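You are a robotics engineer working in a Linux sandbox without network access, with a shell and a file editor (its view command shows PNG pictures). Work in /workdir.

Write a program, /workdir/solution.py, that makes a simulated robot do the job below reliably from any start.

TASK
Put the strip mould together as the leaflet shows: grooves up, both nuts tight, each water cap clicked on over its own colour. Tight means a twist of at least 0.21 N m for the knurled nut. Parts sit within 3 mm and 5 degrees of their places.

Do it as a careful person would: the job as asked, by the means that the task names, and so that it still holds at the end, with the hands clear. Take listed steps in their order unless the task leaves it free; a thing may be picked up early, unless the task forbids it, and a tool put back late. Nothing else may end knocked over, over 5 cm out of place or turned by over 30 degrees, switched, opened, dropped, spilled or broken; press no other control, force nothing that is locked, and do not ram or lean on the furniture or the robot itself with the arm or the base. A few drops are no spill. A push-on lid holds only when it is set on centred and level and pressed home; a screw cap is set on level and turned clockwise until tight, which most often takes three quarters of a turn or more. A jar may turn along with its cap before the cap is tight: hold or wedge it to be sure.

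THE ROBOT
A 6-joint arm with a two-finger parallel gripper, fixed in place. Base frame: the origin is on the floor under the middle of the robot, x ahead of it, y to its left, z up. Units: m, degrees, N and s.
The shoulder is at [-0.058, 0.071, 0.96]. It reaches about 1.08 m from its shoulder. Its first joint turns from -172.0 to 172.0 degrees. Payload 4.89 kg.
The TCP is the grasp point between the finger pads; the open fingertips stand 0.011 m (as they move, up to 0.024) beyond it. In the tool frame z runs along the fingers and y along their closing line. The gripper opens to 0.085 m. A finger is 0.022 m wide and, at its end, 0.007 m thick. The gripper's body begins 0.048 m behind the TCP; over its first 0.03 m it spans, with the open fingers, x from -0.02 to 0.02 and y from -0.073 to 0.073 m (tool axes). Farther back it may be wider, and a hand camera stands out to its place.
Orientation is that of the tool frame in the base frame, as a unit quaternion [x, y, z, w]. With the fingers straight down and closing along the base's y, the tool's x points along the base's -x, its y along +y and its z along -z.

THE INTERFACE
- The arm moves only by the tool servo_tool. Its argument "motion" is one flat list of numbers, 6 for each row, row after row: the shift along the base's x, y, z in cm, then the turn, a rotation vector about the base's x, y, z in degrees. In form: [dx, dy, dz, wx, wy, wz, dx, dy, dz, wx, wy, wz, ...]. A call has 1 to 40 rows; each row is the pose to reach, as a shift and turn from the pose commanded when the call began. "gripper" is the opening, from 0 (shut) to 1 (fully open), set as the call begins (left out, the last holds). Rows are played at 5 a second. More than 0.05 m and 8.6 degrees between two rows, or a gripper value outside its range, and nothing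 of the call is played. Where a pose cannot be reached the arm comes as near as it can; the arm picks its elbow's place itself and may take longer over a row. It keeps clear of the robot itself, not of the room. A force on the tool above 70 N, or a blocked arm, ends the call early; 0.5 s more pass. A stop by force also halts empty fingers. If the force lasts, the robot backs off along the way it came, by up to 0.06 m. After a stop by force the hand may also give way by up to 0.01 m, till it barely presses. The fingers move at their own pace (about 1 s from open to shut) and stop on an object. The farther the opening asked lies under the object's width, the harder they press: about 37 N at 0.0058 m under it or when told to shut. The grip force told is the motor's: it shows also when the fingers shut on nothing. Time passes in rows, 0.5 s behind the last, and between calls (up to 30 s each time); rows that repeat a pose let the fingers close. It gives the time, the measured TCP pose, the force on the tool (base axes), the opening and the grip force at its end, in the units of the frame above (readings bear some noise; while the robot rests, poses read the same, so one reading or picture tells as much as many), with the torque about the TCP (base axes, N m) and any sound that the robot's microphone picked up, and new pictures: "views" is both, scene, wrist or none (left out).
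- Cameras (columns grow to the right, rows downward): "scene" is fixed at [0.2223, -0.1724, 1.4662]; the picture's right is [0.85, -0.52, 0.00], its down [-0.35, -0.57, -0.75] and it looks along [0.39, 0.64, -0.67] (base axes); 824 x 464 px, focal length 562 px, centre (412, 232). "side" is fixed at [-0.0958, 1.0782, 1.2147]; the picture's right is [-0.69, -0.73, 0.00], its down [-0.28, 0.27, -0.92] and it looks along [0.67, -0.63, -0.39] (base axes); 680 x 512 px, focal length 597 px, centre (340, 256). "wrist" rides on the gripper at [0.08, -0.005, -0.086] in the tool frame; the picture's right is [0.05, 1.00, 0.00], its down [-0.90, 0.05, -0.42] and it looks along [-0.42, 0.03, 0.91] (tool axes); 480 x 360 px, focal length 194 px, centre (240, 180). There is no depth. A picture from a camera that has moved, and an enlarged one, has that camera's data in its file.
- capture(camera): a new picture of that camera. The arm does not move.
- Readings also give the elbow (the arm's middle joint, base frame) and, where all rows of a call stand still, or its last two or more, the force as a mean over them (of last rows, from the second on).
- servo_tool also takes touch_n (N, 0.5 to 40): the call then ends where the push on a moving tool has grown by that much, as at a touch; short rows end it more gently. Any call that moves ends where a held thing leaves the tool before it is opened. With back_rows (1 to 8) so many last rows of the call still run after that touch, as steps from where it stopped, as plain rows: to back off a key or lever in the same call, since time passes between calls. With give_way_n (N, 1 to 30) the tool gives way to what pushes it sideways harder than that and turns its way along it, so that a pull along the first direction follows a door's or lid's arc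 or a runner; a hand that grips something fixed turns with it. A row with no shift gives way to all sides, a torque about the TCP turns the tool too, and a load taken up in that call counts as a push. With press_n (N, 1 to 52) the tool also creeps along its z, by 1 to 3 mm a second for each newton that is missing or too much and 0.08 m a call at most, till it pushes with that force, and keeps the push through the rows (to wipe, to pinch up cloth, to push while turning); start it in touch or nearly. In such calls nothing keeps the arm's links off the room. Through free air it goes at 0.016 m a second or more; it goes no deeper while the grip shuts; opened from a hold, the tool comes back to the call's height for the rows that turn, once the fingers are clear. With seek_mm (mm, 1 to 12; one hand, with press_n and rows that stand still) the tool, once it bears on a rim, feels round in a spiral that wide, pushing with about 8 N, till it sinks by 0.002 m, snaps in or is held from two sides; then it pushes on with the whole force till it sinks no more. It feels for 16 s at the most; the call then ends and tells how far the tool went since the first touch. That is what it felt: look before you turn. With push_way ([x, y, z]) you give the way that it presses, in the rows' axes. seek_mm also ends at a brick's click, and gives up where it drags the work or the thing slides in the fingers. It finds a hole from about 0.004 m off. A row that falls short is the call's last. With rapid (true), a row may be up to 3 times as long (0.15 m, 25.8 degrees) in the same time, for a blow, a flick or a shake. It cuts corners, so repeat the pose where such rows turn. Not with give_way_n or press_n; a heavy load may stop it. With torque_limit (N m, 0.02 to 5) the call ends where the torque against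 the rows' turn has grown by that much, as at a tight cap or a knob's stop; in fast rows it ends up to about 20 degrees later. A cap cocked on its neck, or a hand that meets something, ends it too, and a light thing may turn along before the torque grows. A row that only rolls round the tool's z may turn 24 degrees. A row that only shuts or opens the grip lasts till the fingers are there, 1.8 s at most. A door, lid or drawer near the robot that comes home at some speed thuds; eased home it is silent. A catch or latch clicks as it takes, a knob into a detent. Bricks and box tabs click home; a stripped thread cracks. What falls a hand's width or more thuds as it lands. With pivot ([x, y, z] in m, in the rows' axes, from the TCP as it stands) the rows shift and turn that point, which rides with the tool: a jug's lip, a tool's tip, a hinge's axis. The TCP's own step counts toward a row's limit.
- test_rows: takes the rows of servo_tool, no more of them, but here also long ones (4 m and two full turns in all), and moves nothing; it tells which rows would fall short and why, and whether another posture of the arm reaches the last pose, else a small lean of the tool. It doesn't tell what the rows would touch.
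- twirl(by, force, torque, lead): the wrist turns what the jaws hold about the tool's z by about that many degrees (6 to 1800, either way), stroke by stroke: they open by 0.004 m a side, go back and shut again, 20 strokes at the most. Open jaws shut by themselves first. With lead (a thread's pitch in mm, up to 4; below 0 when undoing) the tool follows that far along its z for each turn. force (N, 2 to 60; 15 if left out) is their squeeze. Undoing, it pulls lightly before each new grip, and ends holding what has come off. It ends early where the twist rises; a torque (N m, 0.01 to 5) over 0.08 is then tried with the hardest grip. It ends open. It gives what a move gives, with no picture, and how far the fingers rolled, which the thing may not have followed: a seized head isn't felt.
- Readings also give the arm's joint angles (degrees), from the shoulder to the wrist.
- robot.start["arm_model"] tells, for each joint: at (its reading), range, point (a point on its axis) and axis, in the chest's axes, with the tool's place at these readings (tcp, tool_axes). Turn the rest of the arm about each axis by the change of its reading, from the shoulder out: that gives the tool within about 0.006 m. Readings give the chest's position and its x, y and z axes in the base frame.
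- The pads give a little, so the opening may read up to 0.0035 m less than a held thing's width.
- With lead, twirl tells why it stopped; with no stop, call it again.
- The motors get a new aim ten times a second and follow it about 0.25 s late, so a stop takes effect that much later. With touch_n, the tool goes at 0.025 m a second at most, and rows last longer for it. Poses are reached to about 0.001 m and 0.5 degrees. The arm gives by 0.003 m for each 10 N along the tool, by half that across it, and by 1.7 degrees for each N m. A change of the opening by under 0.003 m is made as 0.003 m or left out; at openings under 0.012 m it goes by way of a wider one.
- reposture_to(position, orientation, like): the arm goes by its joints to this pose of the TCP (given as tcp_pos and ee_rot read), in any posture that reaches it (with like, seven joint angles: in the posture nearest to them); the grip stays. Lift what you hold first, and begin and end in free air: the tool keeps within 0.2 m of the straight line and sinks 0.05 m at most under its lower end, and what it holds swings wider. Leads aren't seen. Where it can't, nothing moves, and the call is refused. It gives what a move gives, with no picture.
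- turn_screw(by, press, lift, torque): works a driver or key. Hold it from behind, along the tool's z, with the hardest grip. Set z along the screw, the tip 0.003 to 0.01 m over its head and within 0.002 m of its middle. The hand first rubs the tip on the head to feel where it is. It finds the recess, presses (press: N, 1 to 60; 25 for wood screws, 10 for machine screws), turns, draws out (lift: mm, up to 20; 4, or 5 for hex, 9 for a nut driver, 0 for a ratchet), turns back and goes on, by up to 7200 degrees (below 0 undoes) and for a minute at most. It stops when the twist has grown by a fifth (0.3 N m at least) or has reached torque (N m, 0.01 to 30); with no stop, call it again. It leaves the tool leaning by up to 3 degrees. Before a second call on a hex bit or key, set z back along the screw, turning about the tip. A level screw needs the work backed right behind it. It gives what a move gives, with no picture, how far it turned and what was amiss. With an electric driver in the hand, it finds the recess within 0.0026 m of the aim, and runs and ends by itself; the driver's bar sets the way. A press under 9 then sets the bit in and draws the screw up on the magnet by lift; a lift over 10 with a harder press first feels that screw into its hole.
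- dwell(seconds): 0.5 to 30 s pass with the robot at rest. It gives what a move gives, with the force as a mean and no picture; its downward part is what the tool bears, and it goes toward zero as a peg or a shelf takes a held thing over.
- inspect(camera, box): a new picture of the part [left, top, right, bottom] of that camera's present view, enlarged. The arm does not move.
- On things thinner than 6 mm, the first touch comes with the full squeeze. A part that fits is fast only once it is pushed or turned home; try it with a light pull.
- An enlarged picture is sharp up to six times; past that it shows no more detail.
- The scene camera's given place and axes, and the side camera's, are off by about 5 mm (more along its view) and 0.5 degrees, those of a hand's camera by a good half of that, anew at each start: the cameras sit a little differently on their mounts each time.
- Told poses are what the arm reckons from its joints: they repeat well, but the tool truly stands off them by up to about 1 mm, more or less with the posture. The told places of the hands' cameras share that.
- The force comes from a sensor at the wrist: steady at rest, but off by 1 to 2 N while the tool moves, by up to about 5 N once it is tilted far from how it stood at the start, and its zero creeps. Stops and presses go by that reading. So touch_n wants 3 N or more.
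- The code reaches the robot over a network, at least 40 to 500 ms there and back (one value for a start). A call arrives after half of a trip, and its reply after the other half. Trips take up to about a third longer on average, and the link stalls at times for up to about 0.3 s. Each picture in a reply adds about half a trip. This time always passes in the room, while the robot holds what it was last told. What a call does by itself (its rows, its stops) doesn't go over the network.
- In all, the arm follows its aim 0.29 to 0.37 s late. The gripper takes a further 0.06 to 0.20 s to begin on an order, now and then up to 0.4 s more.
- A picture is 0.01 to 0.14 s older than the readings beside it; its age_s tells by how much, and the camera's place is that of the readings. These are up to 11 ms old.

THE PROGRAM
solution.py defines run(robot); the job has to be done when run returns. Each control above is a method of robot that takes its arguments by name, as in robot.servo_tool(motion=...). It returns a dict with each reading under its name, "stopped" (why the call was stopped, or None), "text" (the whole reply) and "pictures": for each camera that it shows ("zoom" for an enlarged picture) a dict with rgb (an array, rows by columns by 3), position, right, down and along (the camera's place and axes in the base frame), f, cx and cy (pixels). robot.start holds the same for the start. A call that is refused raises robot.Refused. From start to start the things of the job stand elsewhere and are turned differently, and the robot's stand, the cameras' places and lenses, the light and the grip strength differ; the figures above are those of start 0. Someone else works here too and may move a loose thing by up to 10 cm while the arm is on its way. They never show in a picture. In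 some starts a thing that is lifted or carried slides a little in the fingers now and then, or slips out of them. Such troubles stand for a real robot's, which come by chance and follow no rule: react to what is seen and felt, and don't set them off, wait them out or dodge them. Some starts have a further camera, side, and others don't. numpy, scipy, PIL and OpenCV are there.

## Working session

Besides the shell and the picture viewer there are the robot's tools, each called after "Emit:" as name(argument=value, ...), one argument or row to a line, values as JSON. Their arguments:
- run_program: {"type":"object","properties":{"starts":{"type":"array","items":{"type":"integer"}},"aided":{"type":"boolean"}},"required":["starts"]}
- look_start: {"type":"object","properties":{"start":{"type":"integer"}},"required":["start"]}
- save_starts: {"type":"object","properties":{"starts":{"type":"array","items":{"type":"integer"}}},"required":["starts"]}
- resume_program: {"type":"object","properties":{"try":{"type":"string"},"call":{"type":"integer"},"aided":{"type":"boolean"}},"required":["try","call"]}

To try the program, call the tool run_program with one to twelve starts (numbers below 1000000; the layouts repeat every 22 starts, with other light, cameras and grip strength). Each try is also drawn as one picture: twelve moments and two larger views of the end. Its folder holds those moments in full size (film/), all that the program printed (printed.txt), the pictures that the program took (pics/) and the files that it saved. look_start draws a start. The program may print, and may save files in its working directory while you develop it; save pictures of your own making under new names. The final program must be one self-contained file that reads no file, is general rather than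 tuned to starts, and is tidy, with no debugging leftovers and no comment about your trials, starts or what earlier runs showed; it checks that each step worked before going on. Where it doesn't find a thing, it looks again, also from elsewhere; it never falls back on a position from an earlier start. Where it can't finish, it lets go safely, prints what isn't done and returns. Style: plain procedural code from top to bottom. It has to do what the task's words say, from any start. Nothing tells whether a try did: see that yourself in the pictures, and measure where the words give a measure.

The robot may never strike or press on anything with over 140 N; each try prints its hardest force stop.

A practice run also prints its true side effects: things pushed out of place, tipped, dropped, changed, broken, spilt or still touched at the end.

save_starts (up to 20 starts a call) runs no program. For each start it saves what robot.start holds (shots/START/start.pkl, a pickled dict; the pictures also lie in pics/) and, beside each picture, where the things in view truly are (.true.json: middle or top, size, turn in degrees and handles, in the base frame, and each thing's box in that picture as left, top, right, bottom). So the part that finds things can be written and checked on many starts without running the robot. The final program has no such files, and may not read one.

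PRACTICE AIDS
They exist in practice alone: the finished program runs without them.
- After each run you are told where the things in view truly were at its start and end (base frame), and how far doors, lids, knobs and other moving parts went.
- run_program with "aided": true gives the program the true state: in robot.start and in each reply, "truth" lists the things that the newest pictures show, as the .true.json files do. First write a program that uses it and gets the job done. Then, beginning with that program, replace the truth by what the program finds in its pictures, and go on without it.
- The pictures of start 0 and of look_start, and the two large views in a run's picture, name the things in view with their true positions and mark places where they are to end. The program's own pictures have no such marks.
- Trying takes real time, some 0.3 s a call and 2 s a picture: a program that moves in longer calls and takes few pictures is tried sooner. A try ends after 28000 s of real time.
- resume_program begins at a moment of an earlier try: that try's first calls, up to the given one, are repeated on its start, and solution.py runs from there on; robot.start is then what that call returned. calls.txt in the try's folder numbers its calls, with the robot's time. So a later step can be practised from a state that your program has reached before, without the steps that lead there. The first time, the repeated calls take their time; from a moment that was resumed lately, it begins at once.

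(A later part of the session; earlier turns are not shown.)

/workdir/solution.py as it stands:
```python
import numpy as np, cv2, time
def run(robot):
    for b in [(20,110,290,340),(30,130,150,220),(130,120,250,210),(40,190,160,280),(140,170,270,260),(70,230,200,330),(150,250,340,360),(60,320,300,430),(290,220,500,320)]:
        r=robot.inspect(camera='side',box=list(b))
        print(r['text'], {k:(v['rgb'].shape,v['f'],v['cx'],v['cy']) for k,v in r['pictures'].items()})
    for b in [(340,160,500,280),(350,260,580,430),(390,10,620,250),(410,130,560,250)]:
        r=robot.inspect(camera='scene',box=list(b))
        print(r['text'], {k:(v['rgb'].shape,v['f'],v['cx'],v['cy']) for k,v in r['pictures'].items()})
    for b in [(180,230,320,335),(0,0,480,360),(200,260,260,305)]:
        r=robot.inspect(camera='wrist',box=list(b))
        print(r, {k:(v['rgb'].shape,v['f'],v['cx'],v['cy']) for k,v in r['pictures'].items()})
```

```bash
cd /workdir && ls runs/002_start0 runs/002_start0/*/; cat runs/002_start0/calls.txt; cut -c1-400 runs/002_start0/printed.txt | head -30
```

```text
runs/002_start0:
calls.txt
film
film.png
pics
printed.txt
solution.py

runs/002_start0/film/:
00_0s.png
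01_0s.png
02_0s.png
03_0s.png
04_0s.png
05_0s.png
06_3s.png
07_3s.png
08_3s.png
09_3s.png
10_3s.png
11_3s.png

runs/002_start0/pics/:
000_scene.json
000_scene.png
000_side.json
000_side.png
000_wrist.json
000_wrist.png
001_zoom.json
001_zoom.png
002_zoom.json
002_zoom.png
003_zoom.json
003_zoom.png
004_zoom.json
004_zoom.png
005_zoom.json
005_zoom.png
006_zoom.json
006_zoom.png
007_zoom.json
007_zoom.png
008_zoom.json
008_zoom.png
009_zoom.json
009_zoom.png
010_zoom.json
010_zoom.png
011_zoom.json
011_zoom.png
012_zoom.json
012_zoom.png
013_zoom.json
013_zoom.png
014_zoom.json
014_zoom.png
015_zoom.json
015_zoom.png
016_zoom.json
016_zoom.png
1 0.1 s inspect
2 0.3 s inspect
3 0.5 s inspect
4 0.7 s inspect
5 0.9 s inspect
6 1.1 s inspect
7 1.3 s inspect
8 1.5 s inspect
9 1.7 s inspect
10 1.9 s inspect
11 2.1 s inspect
12 2.3 s inspect
13 2.6 s inspect
14 2.8 s inspect
15 3.0 s inspect
16 3.2 s inspect
2.23 times; it has an f, cx and cy of its own {'zoom': ((512, 680, 3), 1328.4, 751.8, 325.0)}
5.67 times; it has an f, cx and cy of its own {'zoom': ((512, 680, 3), 3381.6, 1756.7, 715.0)}
5.67 times; it has an f, cx and cy of its own {'zoom': ((512, 680, 3), 3381.6, 1190.0, 771.7)}
5.67 times; it has an f, cx and cy of its own {'zoom': ((512, 680, 3), 3381.6, 1700.0, 375.0)}
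5.23 times; it has an f, cx and cy of its own {'zoom': ((512, 680, 3), 3121.5, 1046.2, 470.5)}
5.12 times; it has an f, cx and cy of its own {'zoom': ((512, 680, 3), 3055.4, 1389.6, 133.1)}
3.58 times; it has an f, cx and cy of its own {'zoom': ((512, 680, 3), 2135.7, 680.0, 80.6)}
2.83 times; it has an f, cx and cy of its own {'zoom': ((512, 680, 3), 1690.8, 793.3, -81.2)}
3.24 times; it has an f, cx and cy of its own {'zoom': ((512, 680, 3), 1932.3, 161.9, 210.7)}
3.87 times; it has an f, cx and cy of its own {'zoom': ((464, 824, 3), 2171.9, 381.1, 278.4)}
2.73 times; it has an f, cx and cy of its own {'zoom': ((464, 824, 3), 1533.1, 267.3, -76.4)}
1.93 times; it has an f, cx and cy of its own {'zoom': ((464, 824, 3), 1085.9, 232.2, 429.2)}
3.87 times; it has an f, cx and cy of its own {'zoom': ((464, 824, 3), 2171.9, 129.7, 394.4)}
{'stopped': None, 'text': '3.43 times; it has an f, cx and cy of its own', '3.43 times; it has an f, cx and cy of its own': '', 'truth': [{'name': 'mould base', 'centre': [0.678, 0.551, 0.764], 'size': [0.304, 0.11, 0.057], 'yaw': -81.0, 'tilt': 0, 'foot_top_z': [0.736, 0.793]}, {'name': 'guide pillar', 'centre': [0.709, 0.32, 0.768], 'size': [0.012, 0.012, 0.057], 'yaw': 48.0, 'tilt': 0, 'foot_to
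        [111, 127, 136],
        [111, 127, 136],
        ...,
        [ 50,  54,  54],
        [ 49,  52,  53],
        [ 47,  50,  51]],

       [[111, 128, 136],
        [112, 129, 136],
        [113, 130, 138],
        ...,
        [ 49,  53,  53],
        [ 48,  53,  52],
        [ 46,  49,  51]],

       [[111, 128, 136],
```

```bash
cd /workdir && mkdir -p tools && cat > tools/mont.py <<'E'
import sys,cv2,numpy as np
def mont(files,out,cols=2,scale=1.0,label=True):
    ims=[cv2.imread(f) if isinstance(f,str) else f for f in files]
    h=max(i.shape[0] for i in ims);w=max(i.shape[1] for i in ims)
    rows=(len(ims)+cols-1)//cols
    M=np.zeros((rows*h,cols*w,3),np.uint8)
    for k,i in enumerate(ims):
        i=i.copy()
        if label and isinstance(files[k],str): cv2.putText(i,files[k].split('/')[-1][:-4],(3,14),0,0.5,(0,255,255),1)
        M[k//cols*h:k//cols*h+i.shape[0],k%cols*w:k%cols*w+i.shape[1]]=i
    if scale!=1: M=cv2.resize(M,None,fx=scale,fy=scale,interpolation=cv2.INTER_AREA if scale<1 else cv2.INTER_CUBIC)
    cv2.imwrite(out,M)
if __name__=='__main__':
    mont(sys.argv[4:],sys.argv[1],int(sys.argv[2]),float(sys.argv[3]))
E
P=runs/002_start0/pics; python3 tools/mont.py pics/a.png 2 1 $P/00[1-6]_zoom.png;  python3 tools/mont.py pics/b.png 2 1 $P/00[7-9]_zoom.png $P/01[013]_zoom.png
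```

```text
(no output)
```

View /workdir/pics/a.png

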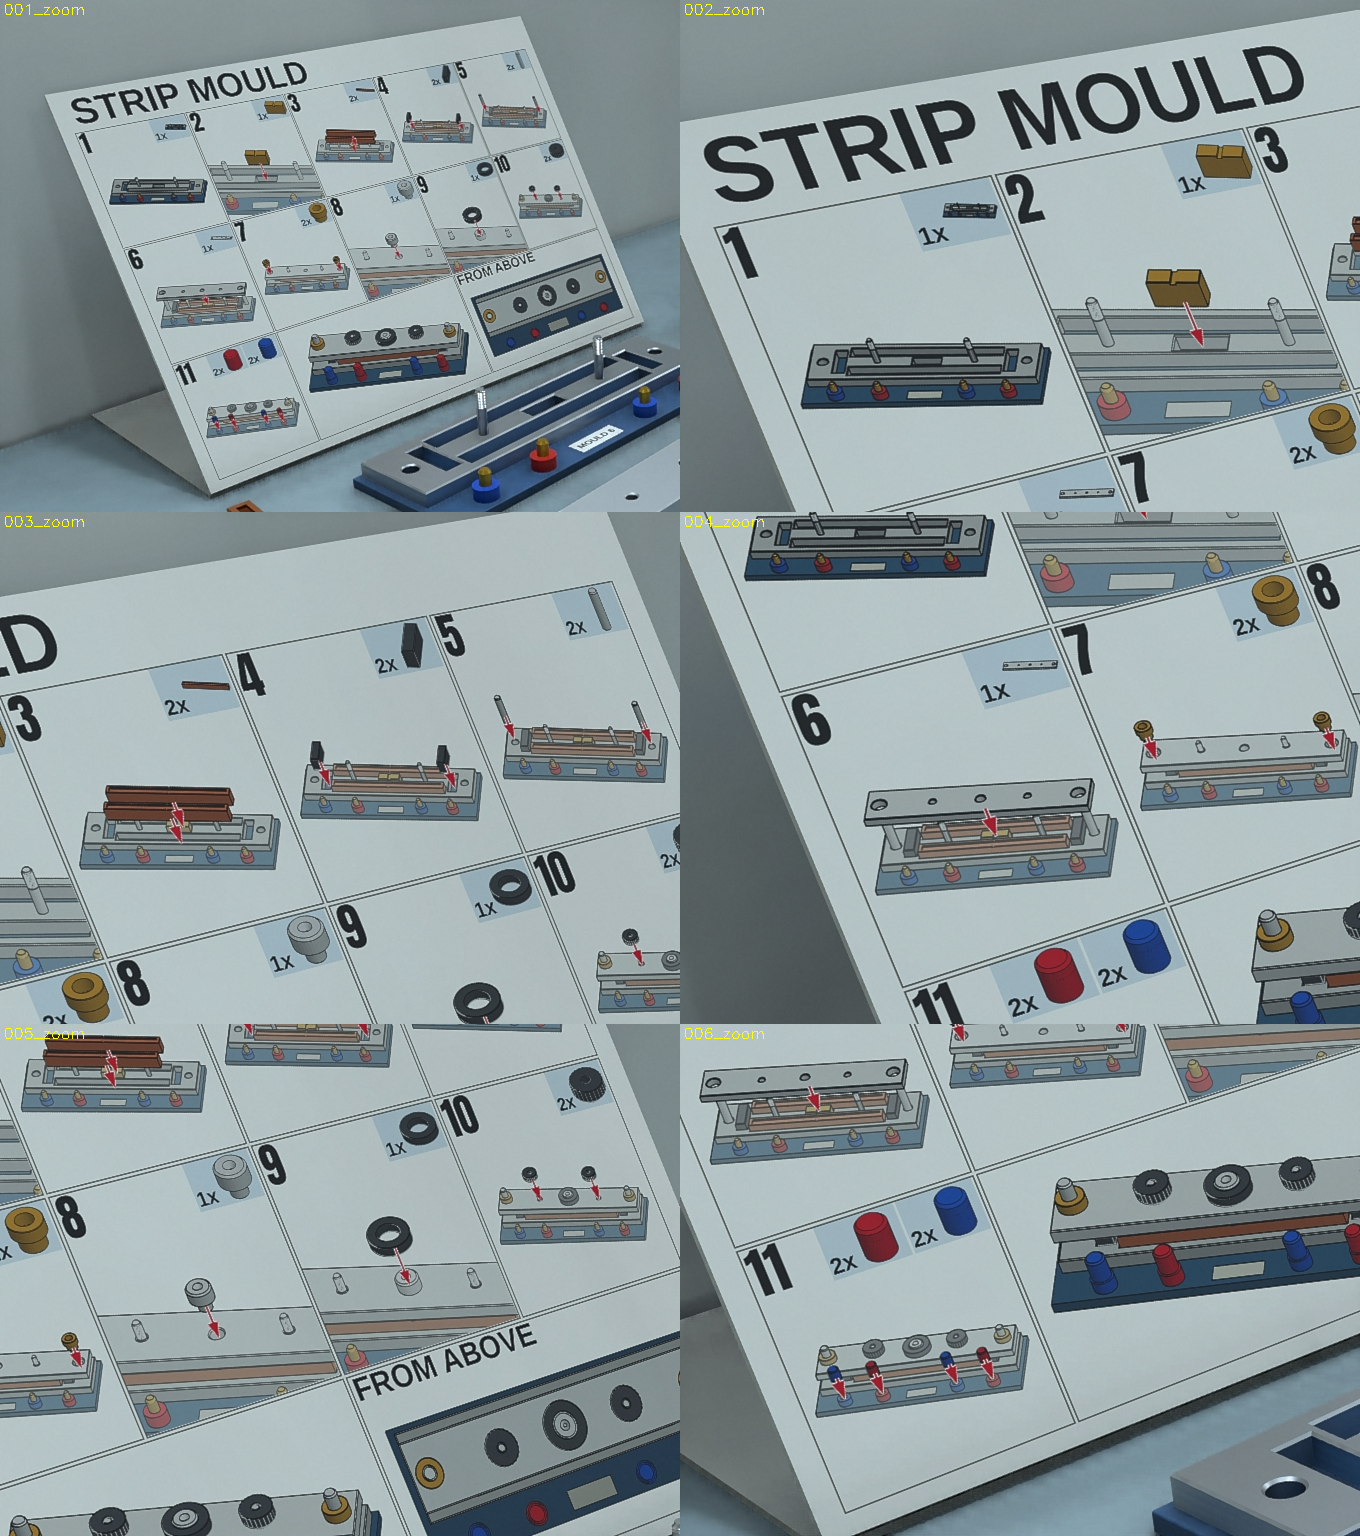

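View /workdir/pics/b.png

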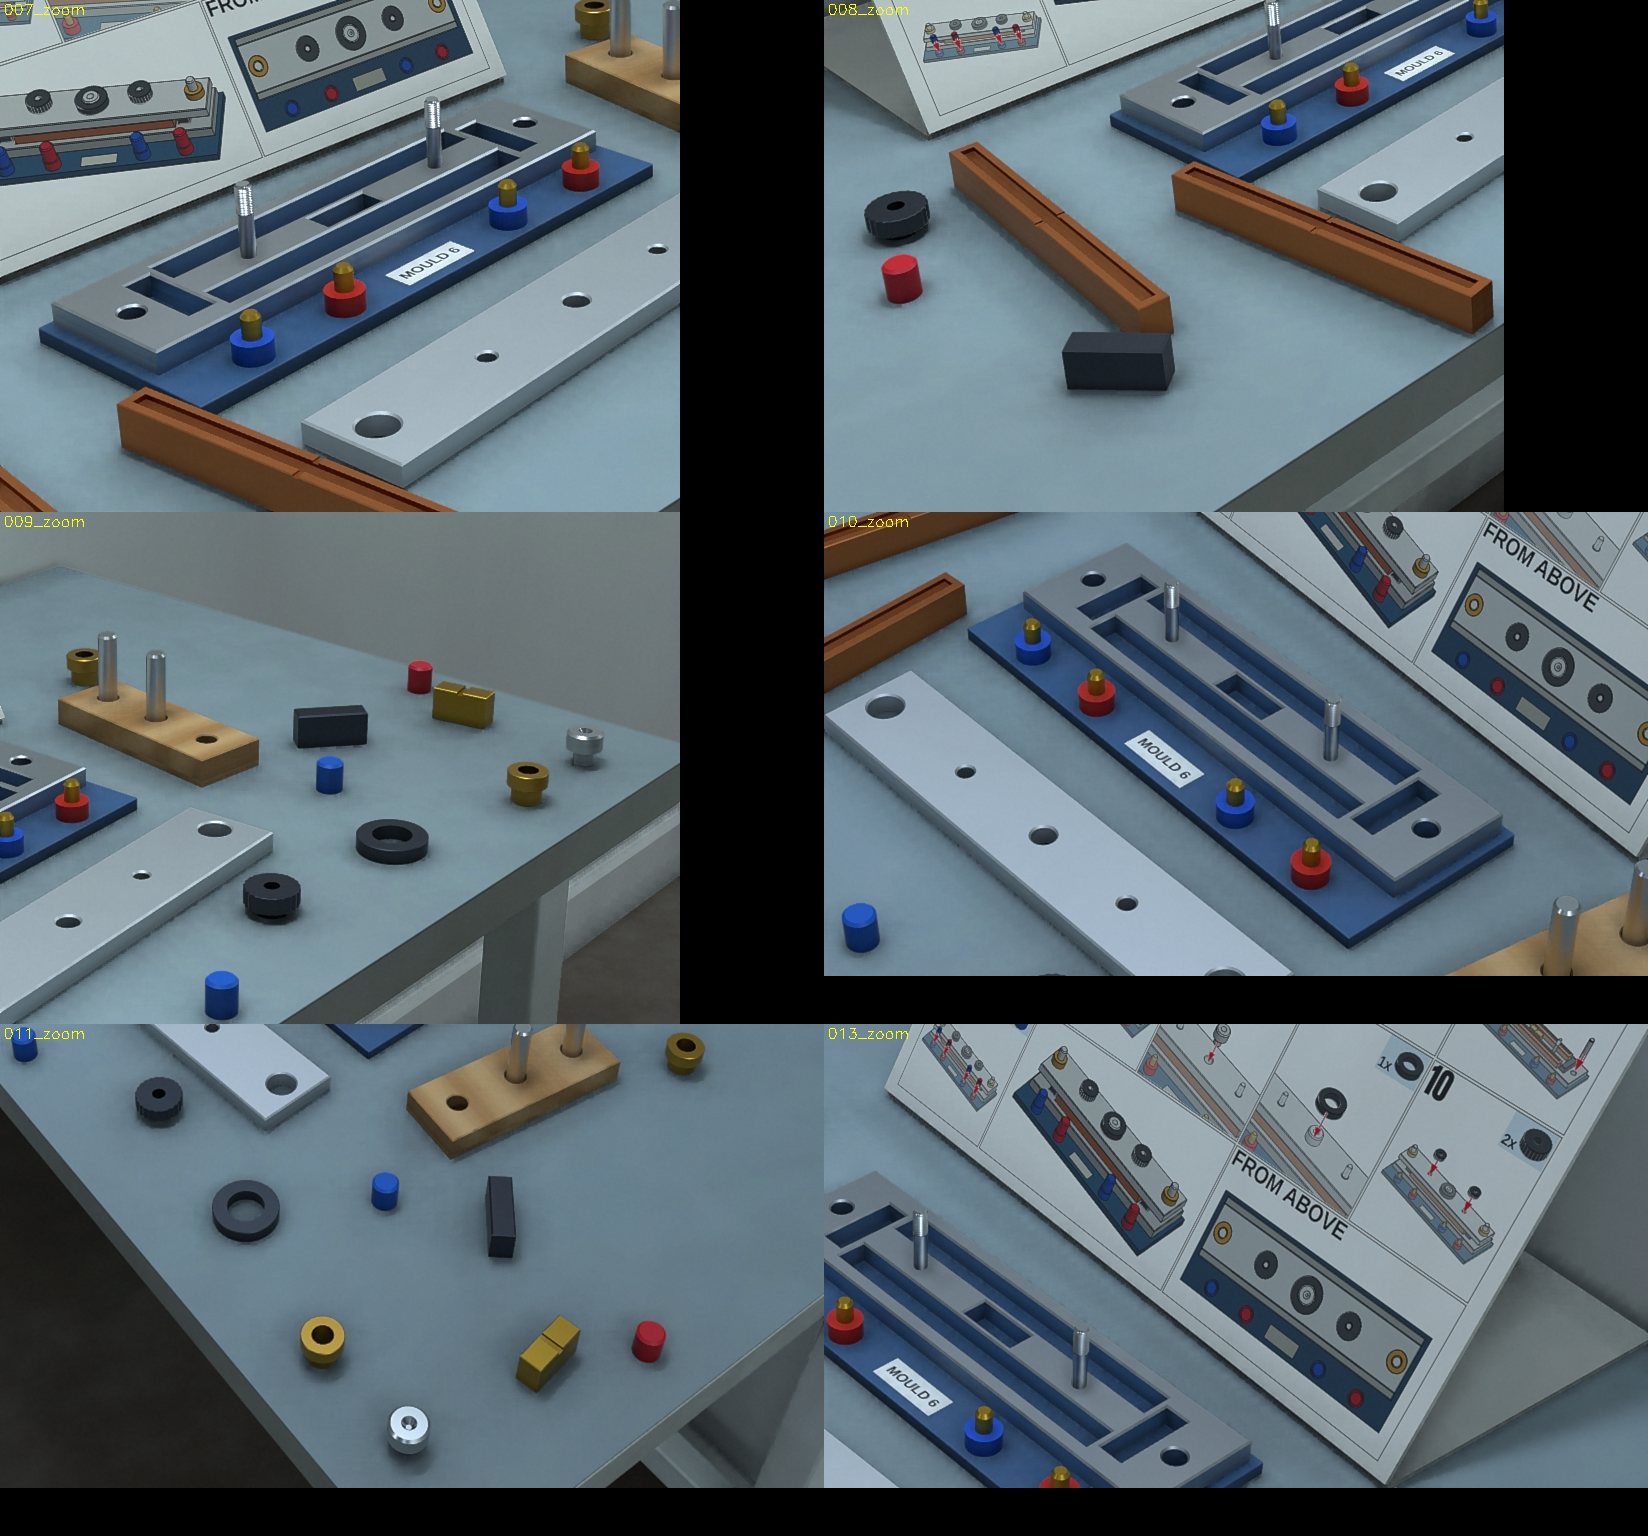

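```bash
cd /workdir && python3 tools/mont.py pics/m0.png 2 1 shots/1[2-7]/pics/000_scene.png;  python3 tools/mont.py pics/m1.png 2 1 shots/1[89]/pics/000_scene.png shots/2[01]/pics/000_scene.png
python3 -c "
import json,pickle,numpy as np
for i in range(22):
    d=pickle.load(open(f'shots/{i}/start.pkl','rb'))
    w=d['pictures']['wrist']
    from scipy.spatial.transform import Rotation as R
    Rt=R.from_quat(d['ee_rot']).as_matrix()
    print(i,d['tcp_pos'],d['joint angles'],{k:(round(v['f'])) for k,v in d['pictures'].items()}, 'cam',(Rt.T@(w['position']-d['tcp_pos'])).round(3),(Rt.T@w['along']).round(2), 'scene',d['pictures']['scene']['position'],d['chest position'])
    T={}
    for c in ['scene','wrist','side']:
        for t in json.load(open(f'shots/{i}/pics/000_{c}.true.json'))['things']:
            T[(t['name'],tuple(t['centre']))]=t
    b=[t for t in T.values() if t['name']=='mould base'][0]
    r=[np.hypot(t['centre'][0]-0.06,t['centre'][1]) for t in T.values()]
    print('     ',len(T),b['centre'],b['size'],b['yaw'],b['foot_top_z'],'reach',round(min(r),2),round(max(r),2),[t for t in T.values() if t['tilt']!=0], set(t['name'] for t in T.values())-{'mould base','guide pillar','cavity insert','end stop','guide bush','runner block','top plate','sprue bush','locating ring','knurled nut','blue water cap'})
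"
```

```text
0 [0.2081, 0.5066, 1.0565] [59.0, 3.8, 0.0, 98.8, 102.6, 89.9, 59.0] {'scene': 562, 'wrist': 194, 'side': 597} cam [ 0.08  -0.005 -0.086] [-0.42  0.03  0.91] scene [ 0.2223 -0.1724  1.4662] [-0.0001, -0.0002, 0.96]
      16 [0.678, 0.551, 0.764] [0.304, 0.11, 0.057] -81.0 [0.736, 0.793] reach 0.47 1.05 [] set()
1 [0.5187, 0.1353, 1.0673] [0.1, -3.5, 0.0, 104.5, 101.0, 90.0, 0.1] {'scene': 484, 'wrist': 169, 'side': 703} cam [ 0.076 -0.    -0.082] [-0.35 -0.01  0.94] scene [ 0.0956 -0.242   1.5719] [0.0002, 0.0, 0.9602]
      16 [0.785, -0.094, 0.775] [0.282, 0.102, 0.053] -138.0 [0.749, 0.802] reach 0.43 1.05 [] set()
2 [0.5606, 0.0022, 1.0718] [-15.3, -0.4, 0.0, 100.9, 100.5, 90.0, -15.2] {'scene': 558, 'wrist': 163, 'side': 703} cam [ 0.079 -0.003 -0.082] [-0.45  0.03  0.89] scene [0.3224 0.9101 1.6428] [0.0001, -0.0001, 0.9601]
      16 [0.732, 0.304, 0.767] [0.311, 0.112, 0.058] -101.0 [0.738, 0.796] reach 0.52 1.06 [] set()
3 [0.5369, -0.0346, 0.9818] [-20.5, 0.2, 0.0, 114.1, 114.3, 89.9, -20.5] {'scene': 540, 'wrist': 186, 'side': 703} cam [ 0.075 -0.004 -0.08 ] [-0.46  0.05  0.88] scene [0.6798 0.2625 1.8555] [-0.0001, 0.0001, 0.9601]
      16 [0.672, 0.312, 0.772] [0.303, 0.11, 0.057] -93.0 [0.743, 0.8] reach 0.41 1.0 [] set()
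4 [0.6347, -0.0374, 1.0828] [-17.2, 9.7, 0.0, 88.3, 98.1, 90.1, -17.2] {'scene': 565, 'wrist': 192, 'side': 570} cam [ 0.084 -0.006 -0.086] [-0.45 -0.    0.89] scene [0.272  0.3293 1.7663] [0.0, 0.0002, 0.96]
      16 [0.764, 0.403, 0.772] [0.311, 0.113, 0.058] -94.0 [0.743, 0.801] reach 0.49 0.95 [] set()
5 [0.597, 0.1467, 1.0] [1.4, 9.9, 0.0, 100.4, 110.3, 90.0, 1.5] {'scene': 533, 'wrist': 164, 'side': 703} cam [ 0.075 -0.003 -0.08 ] [-0.38  0.02  0.93] scene [0.2604 0.3432 1.7691] [-0.0, 0.0, 0.9601]
      16 [0.707, 0.505, 0.777] [0.306, 0.111, 0.057] -99.0 [0.748, 0.806] reach 0.53 1.05 [] set()
6 [0.3885, 0.5139, 1.0756] [44.7, 14.6, 0.0, 83.3, 97.9, 90.0, 44.7] {'scene': 637, 'wrist': 189, 'side': 671} cam [ 0.084 -0.002 -0.087] [-0.41  0.01  0.91] scene [ 0.2842 -0.5024  1.7229] [-0.0001, -0.0, 0.9599]
      16 [0.67, 0.382, 0.774] [0.292, 0.106, 0.055] -84.0 [0.747, 0.802] reach 0.49 1.05 [] set()
7 [0.554, 0.0798, 1.0384] [-6.3, 0.6, 0.0, 104.8, 105.4, 90.1, -6.3] {'scene': 556, 'wrist': 175, 'side': 691} cam [ 0.077  0.004 -0.08 ] [-0.46  0.03  0.89] scene [ 0.7171 -0.1163  1.6668] [0.0001, -0.0001, 0.9598]
      16 [0.686, 0.443, 0.761] [0.311, 0.113, 0.058] -93.0 [0.732, 0.79] reach 0.55 1.02 [] set()
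8 [0.4342, -0.0859, 1.018] [-33.3, -15.9, 0.0, 122.0, 106.0, 90.0, -33.4] {'scene': 628, 'wrist': 159, 'side': 703} cam [ 0.079  0.002 -0.08 ] [-0.5   0.06  0.86] scene [0.2298 0.5554 1.8447] [-0.0001, 0.0001, 0.9601]
      16 [0.625, 0.464, 0.778] [0.307, 0.111, 0.058] -88.0 [0.749, 0.807] reach 0.47 1.05 [] set()
9 [0.3271, 0.5439, 1.0452] [51.1, 14.7, 0.0, 87.7, 102.4, 90.0, 51.1] {'scene': 636, 'wrist': 192, 'side': 703} cam [ 0.078  0.006 -0.08 ] [-0.38  0.05  0.92] scene [ 0.0679 -0.2616  1.4566] [0.0001, -0.0002, 0.96]
      16 [0.652, 0.332, 0.77] [0.308, 0.111, 0.058] -99.0 [0.741, 0.799] reach 0.4 0.97 [] set()
10 [0.5532, -0.0906, 1.0729] [-25.9, -0.4, 0.0, 100.7, 100.3, 90.0, -25.9] {'scene': 590, 'wrist': 195, 'side': 703} cam [ 0.076  0.    -0.085] [-0.47 -0.03  0.88] scene [0.0184 0.9064 1.5137] [0.0001, -0.0001, 0.9601]
      16 [0.619, 0.419, 0.771] [0.316, 0.114, 0.059] -83.0 [0.742, 0.801] reach 0.41 0.82 [] set()
11 [0.6159, -0.1643, 1.0548] [-29.9, 10.8, 0.0, 91.1, 102.0, 90.0, -29.8] {'scene': 576, 'wrist': 163, 'side': 703} cam [ 0.08   0.001 -0.086] [-0.43  0.06  0.9 ] scene [0.2946 0.1423 1.8023] [0.0, -0.0001, 0.96]
      16 [0.724, 0.336, 0.767] [0.313, 0.113, 0.059] -89.0 [0.738, 0.797] reach 0.49 1.01 [] set()
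12 [0.4987, -0.1914, 1.0438] [-39.8, -2.7, 0.0, 107.3, 104.6, 90.0, -39.8] {'scene': 511, 'wrist': 155, 'side': 703} cam [ 0.08  -0.006 -0.083] [-0.43 -0.05  0.9 ] scene [0.0198 1.0467 1.3943] [-0.0001, 0.0, 0.96]
      16 [0.676, 0.466, 0.759] [0.295, 0.107, 0.055] -74.0 [0.731, 0.787] reach 0.49 0.99 [] set()
13 [0.603, 0.0824, 1.0188] [-5.5, 8.1, 0.0, 99.7, 107.8, 90.0, -5.5] {'scene': 595, 'wrist': 183, 'side': 607} cam [ 0.082 -0.005 -0.083] [-0.45  0.02  0.89] scene [-0.1572 -0.712   1.3864] [0.0001, -0.0001, 0.9599]
      16 [0.561, -0.197, 0.766] [0.301, 0.109, 0.056] -85.0 [0.738, 0.794] reach 0.42 0.86 [] set()
14 [0.5485, -0.3095, 1.0267] [-45.8, 11.6, 0.0, 94.3, 105.9, 90.0, -45.7] {'scene': 637, 'wrist': 196, 'side': 703} cam [ 0.078 -0.005 -0.083] [-0.41  0.06  0.91] scene [0.3841 0.504  1.8646] [0.0002, -0.0, 0.96]
      16 [0.807, 0.356, 0.775] [0.301, 0.109, 0.056] -105.0 [0.746, 0.803] reach 0.5 1.05 [] set()
15 [0.5606, -0.0069, 1.0326] [-16.3, 0.8, 0.0, 105.5, 106.4, 90.0, -16.3] {'scene': 637, 'wrist': 178, 'side': 602} cam [ 0.073 -0.002 -0.082] [-0.49  0.04  0.87] scene [ 0.0156 -0.3065  1.4002] [0.0001, -0.0, 0.9599]
      16 [0.732, 0.312, 0.772] [0.306, 0.111, 0.057] -90.0 [0.743, 0.801] reach 0.47 1.05 [] set()
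16 [0.4948, -0.081, 1.0689] [-28.2, -8.7, 0.0, 108.9, 100.1, 90.0, -28.2] {'scene': 534, 'wrist': 172, 'side': 622} cam [ 0.078  0.001 -0.083] [-0.44 -0.05  0.9 ] scene [0.2906 0.38   1.7964] [-0.0, 0.0, 0.9599]
      16 [0.616, 0.363, 0.766] [0.294, 0.107, 0.055] -84.0 [0.738, 0.794] reach 0.38 0.88 [] set()
17 [0.6185, 0.0954, 1.071] [-4.0, 8.7, 0.0, 91.1, 99.8, 90.0, -4.0] {'scene': 598, 'wrist': 188, 'side': 617} cam [ 0.073 -0.001 -0.08 ] [-0.39 -0.05  0.92] scene [ 0.327  -0.2767  1.3593] [0.0001, 0.0001, 0.96]
      16 [0.669, 0.445, 0.77] [0.299, 0.108, 0.056] -86.0 [0.742, 0.798] reach 0.43 1.01 [] set()
18 [0.5602, 0.0063, 1.0429] [-14.8, 0.4, 0.0, 104.3, 104.7, 90.0, -14.8] {'scene': 637, 'wrist': 181, 'side': 703} cam [ 0.075  0.003 -0.084] [-0.36  0.06  0.93] scene [-0.2133 -0.464   1.5466] [-0.0002, 0.0002, 0.96]
      16 [0.742, 0.31, 0.771] [0.323, 0.117, 0.061] -93.0 [0.74, 0.801] reach 0.48 1.01 [] set()
19 [0.4342, 0.4282, 0.996] [35.2, 11.7, 0.0, 99.0, 110.6, 90.0, 35.3] {'scene': 592, 'wrist': 164, 'side': 703} cam [ 0.078 -0.004 -0.081] [-0.36  0.04  0.93] scene [ 0.2512 -0.1849  1.5166] [0.0, -0.0, 0.9599]
      16 [0.701, 0.49, 0.774] [0.319, 0.115, 0.06] -97.0 [0.744, 0.803] reach 0.51 1.04 [] set()
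20 [0.576, -0.0554, 1.0798] [-21.1, 1.9, 0.0, 97.3, 99.3, 90.0, -21.2] {'scene': 594, 'wrist': 187, 'side': 703} cam [ 0.083 -0.001 -0.083] [-0.36  0.05  0.93] scene [0.2427 1.0731 1.41  ] [-0.0, -0.0, 0.9601]
      16 [0.668, 0.336, 0.777] [0.318, 0.115, 0.06] -90.0 [0.747, 0.807] reach 0.38 0.92 [] set()
21 [0.5557, 0.0706, 1.0825] [-7.4, -0.7, 0.0, 99.5, 98.8, 90.0, -7.4] {'scene': 534, 'wrist': 178, 'side': 703} cam [ 0.074 -0.    -0.083] [-0.49 -0.03  0.87] scene [ 0.2721 -0.4443  1.3989] [0.0, 0.0, 0.9602]
      16 [0.784, 0.241, 0.768] [0.291, 0.105, 0.055] -88.0 [0.74, 0.795] reach 0.53 0.99 [] set()
```

View /workdir/pics/m0.png

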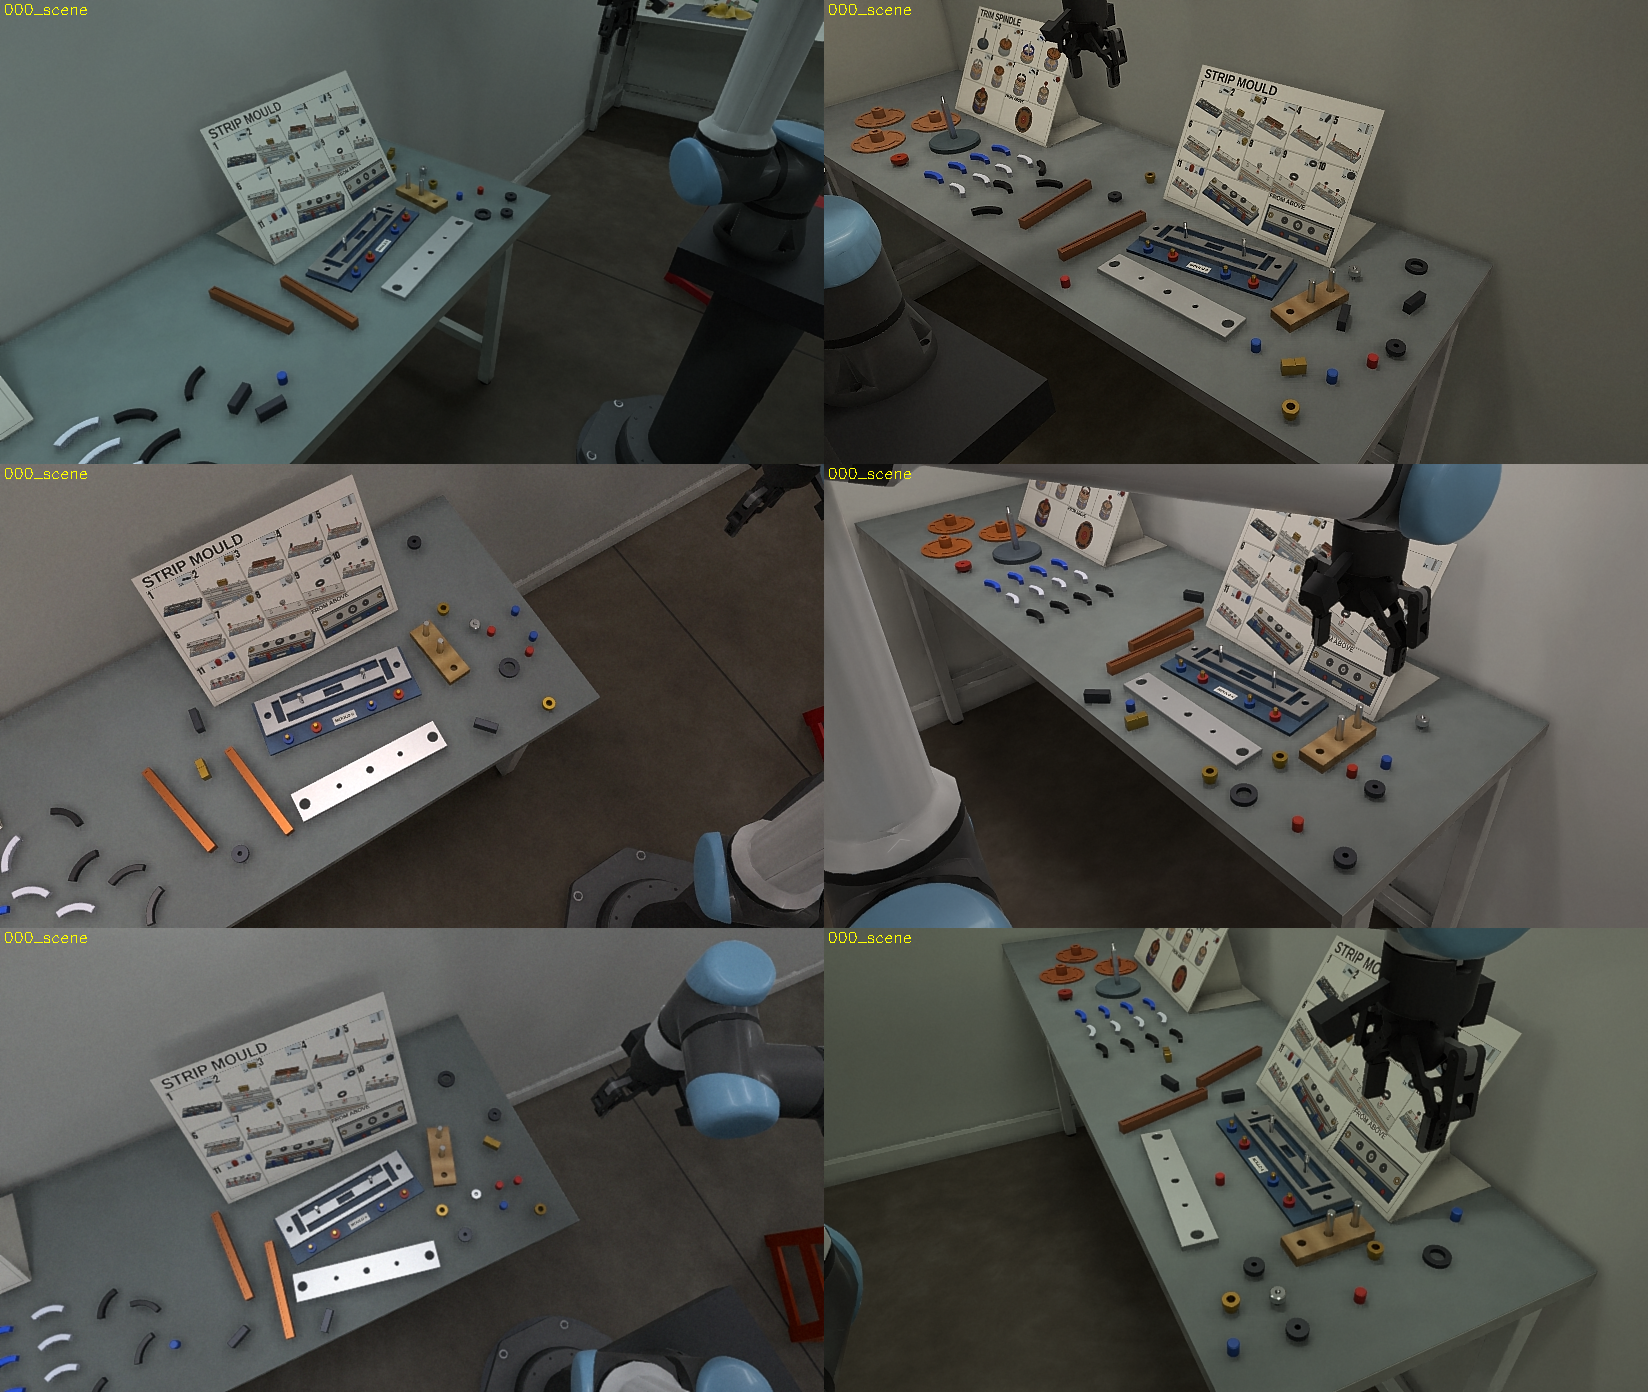

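View /workdir/pics/m1.png

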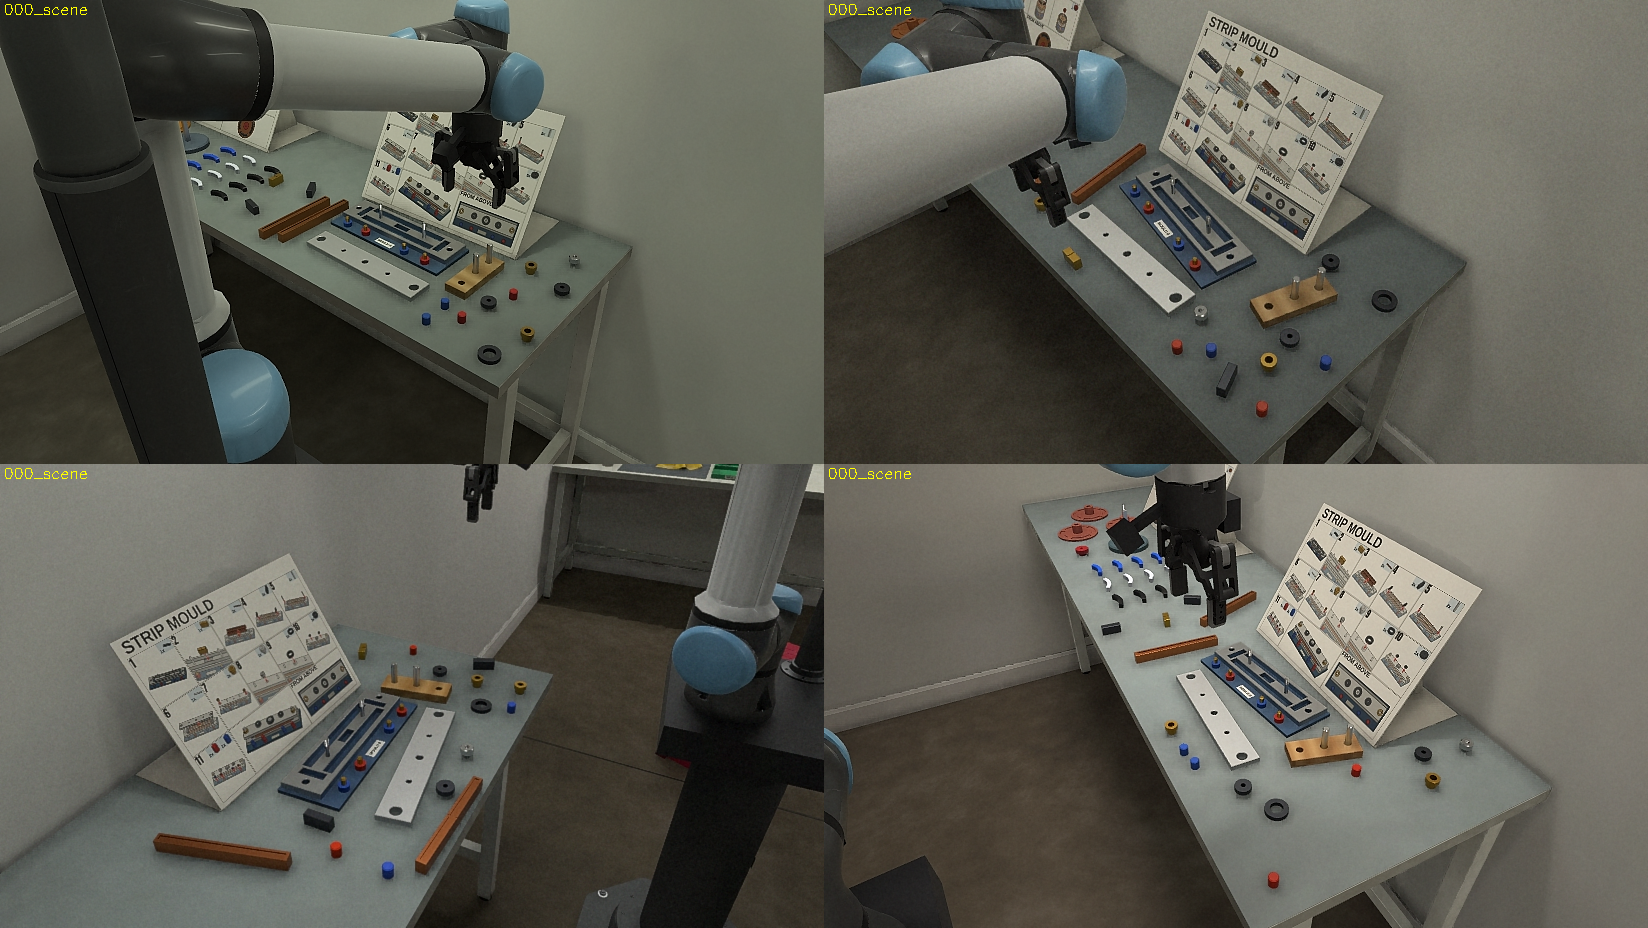

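```bash
cd /workdir && mkdir -p dev && cat > dev/explib.py <<'E'
import numpy as np, cv2, time, pickle
from scipy.spatial.transform import Rotation as Rot
LOG=[]
S={}
def down(yaw):
    return Rot.from_euler('z',yaw,degrees=True).as_matrix()@np.diag([-1.,1,-1])
def note(r,tag=''):
    if 'tcp_pos' in r:
        S['p']=np.array(r['tcp_pos']);S['R']=Rot.from_quat(r['ee_rot']).as_matrix();S['r']=r
    LOG.append((tag,{k:v for k,v in r.items() if k!='pictures'}))
    return r
def show(tag,r):
    print(tag,'t',r['clock'],'p',r['tcp_pos'],'q',r['ee_rot'],'F',r['wrist_force'],'T',r['torque'],'w',r['width'],r['grip_force'],r['stopped'],[l for l in r['text'].split('\n') if l.split(':')[0] not in ('clock','tcp_pos','ee_rot','wrist_force','torque','width','grip_force','joint angles','elbow','chest position','chest axes')])
def go(robot,p,R=None,step=0.04,hold=2,**kw):
    R=S['R'] if R is None else R
    d=np.array(p)-S['p'];w=Rot.from_matrix(R@S['R'].T).as_rotvec(degrees=True)
    n=int(max(1,np.ceil(np.linalg.norm(d)/step),np.ceil(np.linalg.norm(w)/8)))
    rows=[np.r_[d*100,w]*min(1,(i+1)/n) for i in range(min(40,n+hold))]
    return note(robot.servo_tool(motion=[float(x) for x in np.ravel(rows)],**kw),'go')
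def shift(robot,d,n=1,hold=0,w=(0,0,0),**kw):
    rows=[np.r_[np.array(d)*100,w]*min(1,(i+1)/n) for i in range(n+hold)]
    return note(robot.servo_tool(motion=[float(x) for x in np.ravel(rows)],**kw),'shift')
def init(robot):
    note(robot.start,'start')
    if 'wrist' not in robot.start.get('pictures',{}): c=robot.capture(camera='wrist')['pictures']['wrist']
    else: c=robot.start['pictures']['wrist']
    S['cp']=S['R'].T@(c['position']-S['p']);S['cR']=S['R'].T@np.array([c['right'],c['down'],c['along']]).T;S['f']=c['f']
def zoom(robot,X,z):
    v=S['cR'].T@(S['R'].T@(np.array(X)-S['p'])-S['cp'])
    u=240+S['f']*v[0]/v[2];w=180+S['f']*v[1]/v[2]
    a=int(round(60/z))*4;b=a*3//4
    u=int(np.clip(u,a,480-a));w=int(np.clip(w,b,360-b))
    r=robot.inspect(camera='wrist',box=[u-a,w-b,u+a,w+b])
    LOG.append(('zoom',dict(p=S['p'],R=S['R'],w=S['r']['width'],cam={k:v for k,v in r['pictures']['zoom'].items() if k!='rgb'})))
    return r['pictures']['zoom']
def fzoom(robot,cam,X,z,c=None):
    c=c or robot.start['pictures'][cam];H,W=c['rgb'].shape[:2]
    v=np.array([c['right'],c['down'],c['along']])@(np.array(X)-c['position'])
    u=c['cx']+c['f']*v[0]/v[2];w=c['cy']+c['f']*v[1]/v[2]
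    a=int(W/2/z);b=int(H/2/z)
    u=int(np.clip(u,a,W-a));w=int(np.clip(w,b,H-b))
    return robot.inspect(camera=cam,box=[u-a,w-b,u+a,w+b])
def save():
    pickle.dump(LOG,open('log.pkl','wb'))
E
cat > dev/e1.py <<'E'
def run(robot):
    t0=time.time()
    init(robot)
    B=np.array([0.678,0.551,0.756]);yaw=9.
    ex=np.array([np.cos(np.radians(-81)),np.sin(np.radians(-81)),0]);ey=np.array([-ex[1],ex[0],0])
    def cam_over(X,h,yaw):
        R=down(yaw);p=np.array(X)+[0,0,h]-R@S['cp']
        r=go(robot,p,R);print('aim',p.round(4));show('go',r)
        return p,R
    p,R=cam_over(B-0.05*ey,0.30,yaw)
    show('dwell',note(robot.dwell(seconds=1)))
    for i in range(3): show('again',go(robot,p,R))
    for i in range(4): show('small',shift(robot,[0.0002,0,0],hold=2))
    for i in range(4): show('small',shift(robot,[-0.0002,0,0],hold=2))
    for i in range(3): show('small',shift(robot,[0,0.0003,0],hold=0))
    print('real',time.time()-t0)
    zoom(robot,B,1);zoom(robot,B,2)
    print('real',time.time()-t0)
    for x in (-0.115,-0.04,0.04,0.115):
        cam_over(B+x*ex-0.03*ey,0.22,yaw);zoom(robot,B+x*ex,3.3)
    P=np.array([0.557,0.523,0.748])
    for y in (-80,9,95):
        cam_over(P,0.24,y);zoom(robot,P,1.5 if y==9 else 1.2)
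        for x in (-0.09,0.09): zoom(robot,P+x*ex,3.3)
    for X in [(0.5,0.221,0.746),(0.508,0.152,0.747),(0.509,0.426,0.743),(0.457,0.515,0.745),(0.601,0.153,0.747),(0.513,0.325,0.74),(0.709,0.32,0.775)]:
        cam_over(np.array(X)+[-0.16,0,0],0.17,0);zoom(robot,X,6)
    cam_over(np.array([0.45,0.3,0.75]),0.3,0)
    for g in (1,0.5,0.2,0):
        show('grip',shift(robot,[0,0,0],gripper=g));zoom(robot,S['p'],1.5)
        fzoom(robot,'side',S['p']+[0,0,0.04],4);fzoom(robot,'scene',S['p']+[0,0,0.04],2.2)
    print('real',time.time()-t0)
    save()
E
cat dev/explib.py dev/e1.py > solution.py
```

```text
(no output)
```

Emit:
run_program(
  starts=[0],
  aided=true,
)

```text
start 0: the program ran to its end; ended at 74 s after 69 calls; force stops 0; side effects: none; picture: runs/004_start0/film.png
truly, at the start (base frame, m): mould base middle [0.678, 0.551, 0.764], turned -81.0 degrees; guide pillar middle [0.709, 0.32, 0.768], turned 48.0 degrees; cavity insert middle [0.514, 0.697, 0.747], turned 13.0 degrees; end stop middle [0.499, 0.816, 0.747], turned 135.0 degrees; guide bush middle [0.818, 0.283, 0.746], turned 88.0 degrees; guide pillar middle [0.754, 0.32, 0.768], turned -172.0 degrees; cavity insert middle [0.61, 0.792, 0.747], turned 1.0 degrees; end stop middle [0.636, 0.24, 0.747], turned -35.0 degrees; guide bush middle [0.5, 0.221, 0.746], turned 93.0 degrees; runner block middle [0.601, 0.153, 0.747], turned -165.0 degrees; top plate middle [0.557, 0.523, 0.742], turned -79.0 degrees; sprue bush middle [0.508, 0.152, 0.747], turned -14.0 degrees; locating ring middle [0.513, 0.325, 0.74], turned -64.0 degrees; knurled nut middle [0.509, 0.426, 0.743], turned 128.0 degrees; knurled nut middle [0.686, 0.839, 0.743], turned -16.0 degrees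; blue water cap middle [0.457, 0.515, 0.745], turned -88.0 degrees
truly, at the end (base frame, m): mould base middle [0.678, 0.551, 0.764], turned -81.0 degrees; guide pillar middle [0.709, 0.32, 0.768], turned 48.0 degrees; cavity insert middle [0.514, 0.697, 0.747], turned 13.0 degrees; end stop middle [0.499, 0.816, 0.747], turned 135.0 degrees; guide bush middle [0.818, 0.283, 0.746], turned 88.0 degrees; guide pillar middle [0.754, 0.32, 0.768], turned -172.0 degrees; cavity insert middle [0.61, 0.792, 0.747], turned 1.0 degrees; end stop middle [0.636, 0.24, 0.747], turned -35.0 degrees; guide bush middle [0.5, 0.221, 0.746], turned 93.0 degrees; runner block middle [0.601, 0.153, 0.747], turned -165.0 degrees; top plate middle [0.557, 0.523, 0.742], turned -79.0 degrees; sprue bush middle [0.508, 0.152, 0.747], turned -14.0 degrees; locating ring middle [0.513, 0.325, 0.74], turned -64.0 degrees; knurled nut middle [0.509, 0.426, 0.743], turned 128.0 degrees; knurled nut middle [0.686, 0.839, 0.743], turned -16.0 degrees; blue water cap middle [0.457, 0.515, 0.745], turned -88.0 degrees
, 0.0] w 0.0851 0.0 None ['mean force: [0.33, -0.58, 0.39]', "joints allow a turn about the tool's z of: [170.0, -170.0]"]
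aim [0.4286 0.4308 0.8268]
go t 52.8 p [0.4289, 0.4306, 0.8274] q [0.0, 1.0, 0.001, -0.001] F [0.1, -0.4, 0.4] T [0.06, 0.02, 0.01] w 0.0851 0.0 None ['mean force: [0.31, 0.38, 0.47]', "joints allow a turn about the tool's z of: [140.0, -210.0]"]
aim [0.3766 0.5198 0.8288]
go t 54.9 p [0.3762, 0.5197, 0.8286] q [0.0, 1.0, 0.001, -0.001] F [0.6, 0.2, 0.2] T [-0.02, 0.09, 0.0] w 0.0851 0.2 None ['mean force: [0.04, 0.56, 0.52]', "joints allow a turn about the tool's z of: [130.0, -220.0]"]
aim [0.5206 0.1578 0.8308]
go t 58.3 p [0.521, 0.1579, 0.8311] q [-0.001, 1.0, -0.002, 0.0] F [0.3, 0.1, 0.3] T [-0.01, 0.06, 0.0] w 0.0851 0.1 None ['mean force: [0.4, -0.63, 0.33]', "joints allow a turn about the tool's z of: [170.0, -170.0]"]
aim [0.4326 0.3298 0.8238]
go t 60.7 p [0.432, 0.3299, 0.8231] q [0.0, 1.0, 0.001, -0.001] F [0.4, -0.3, 0.3] T [0.05, 0.06, 0.0] w 0.0851 0.1 None ['mean force: [0.1, 0.41, 0.53]', "joints allow a turn about the tool's z of: [150.0, -200.0]"]
aim [0.6286 0.3248 0.8588]
go t 63.1 p [0.6291, 0.3243, 0.8591] q [0.0, 1.0, 0.001, -0.001] F [-0.1, 0.0, 0.5] T [-0.01, 0.0, 0.01] w 0.0851 0.1 None ['mean force: [0.66, -0.01, 0.46]', "joints allow a turn about the tool's z of: [150.0, -190.0]"]
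aim [0.5296 0.3048 0.9638]
go t 65.4 p [0.5297, 0.305, 0.9639] q [0.0, 1.0, -0.001, 0.003] F [0.0, 0.5, 0.3] T [-0.06, 0.02, 0.0] w 0.0851 0.0 None ['mean force: [-0.58, 0.15, 0.6]', "joints allow a turn about the tool's z of: [150.0, -190.0]"]
grip t 66.4 p [0.5298, 0.305, 0.9639] q [0.0, 1.0, -0.001, 0.003] F [0.1, 0.5, 0.2] T [-0.07, 0.03, 0.0] w 0.0851 0.1 None ['mean force: [0.04, 0.45, 0.15]', "joints allow a turn about the tool's z of: [150.0, -190.0]"]
grip t 68.6 p [0.5298, 0.305, 0.9639] q [0.0, 1.0, -0.001, 0.003] F [0.0, 0.5, 0.4] T [-0.07, 0.02, 0.0] w 0.0431 0.0 None ['mean force: [0.04, 0.43, 0.19]', "joints allow a turn about the tool's z of: [150.0, -190.0]"]
grip t 70.8 p [0.5298, 0.305, 0.9639] q [0.0, 1.0, -0.001, 0.003] F [0.0, 0.4, 0.1] T [-0.05, 0.02, 0.0] w 0.0171 0.0 None ['mean force: [0.04, 0.43, 0.2]', "joints allow a turn about the tool's z of: [150.0, -190.0]"]
grip t 72.9 p [0.5298, 0.305, 0.9639] q [0.0, 1.0, -0.001, 0.003] F [-0.1, 0.5, 0.0] T [-0.07, 0.01, 0.0] w 0.0 29.4 None ['mean force: [0.04, 0.42, 0.18]', "joints allow a turn about the tool's z of: [150.0, -190.0]"]
real 42.08483815193176
```

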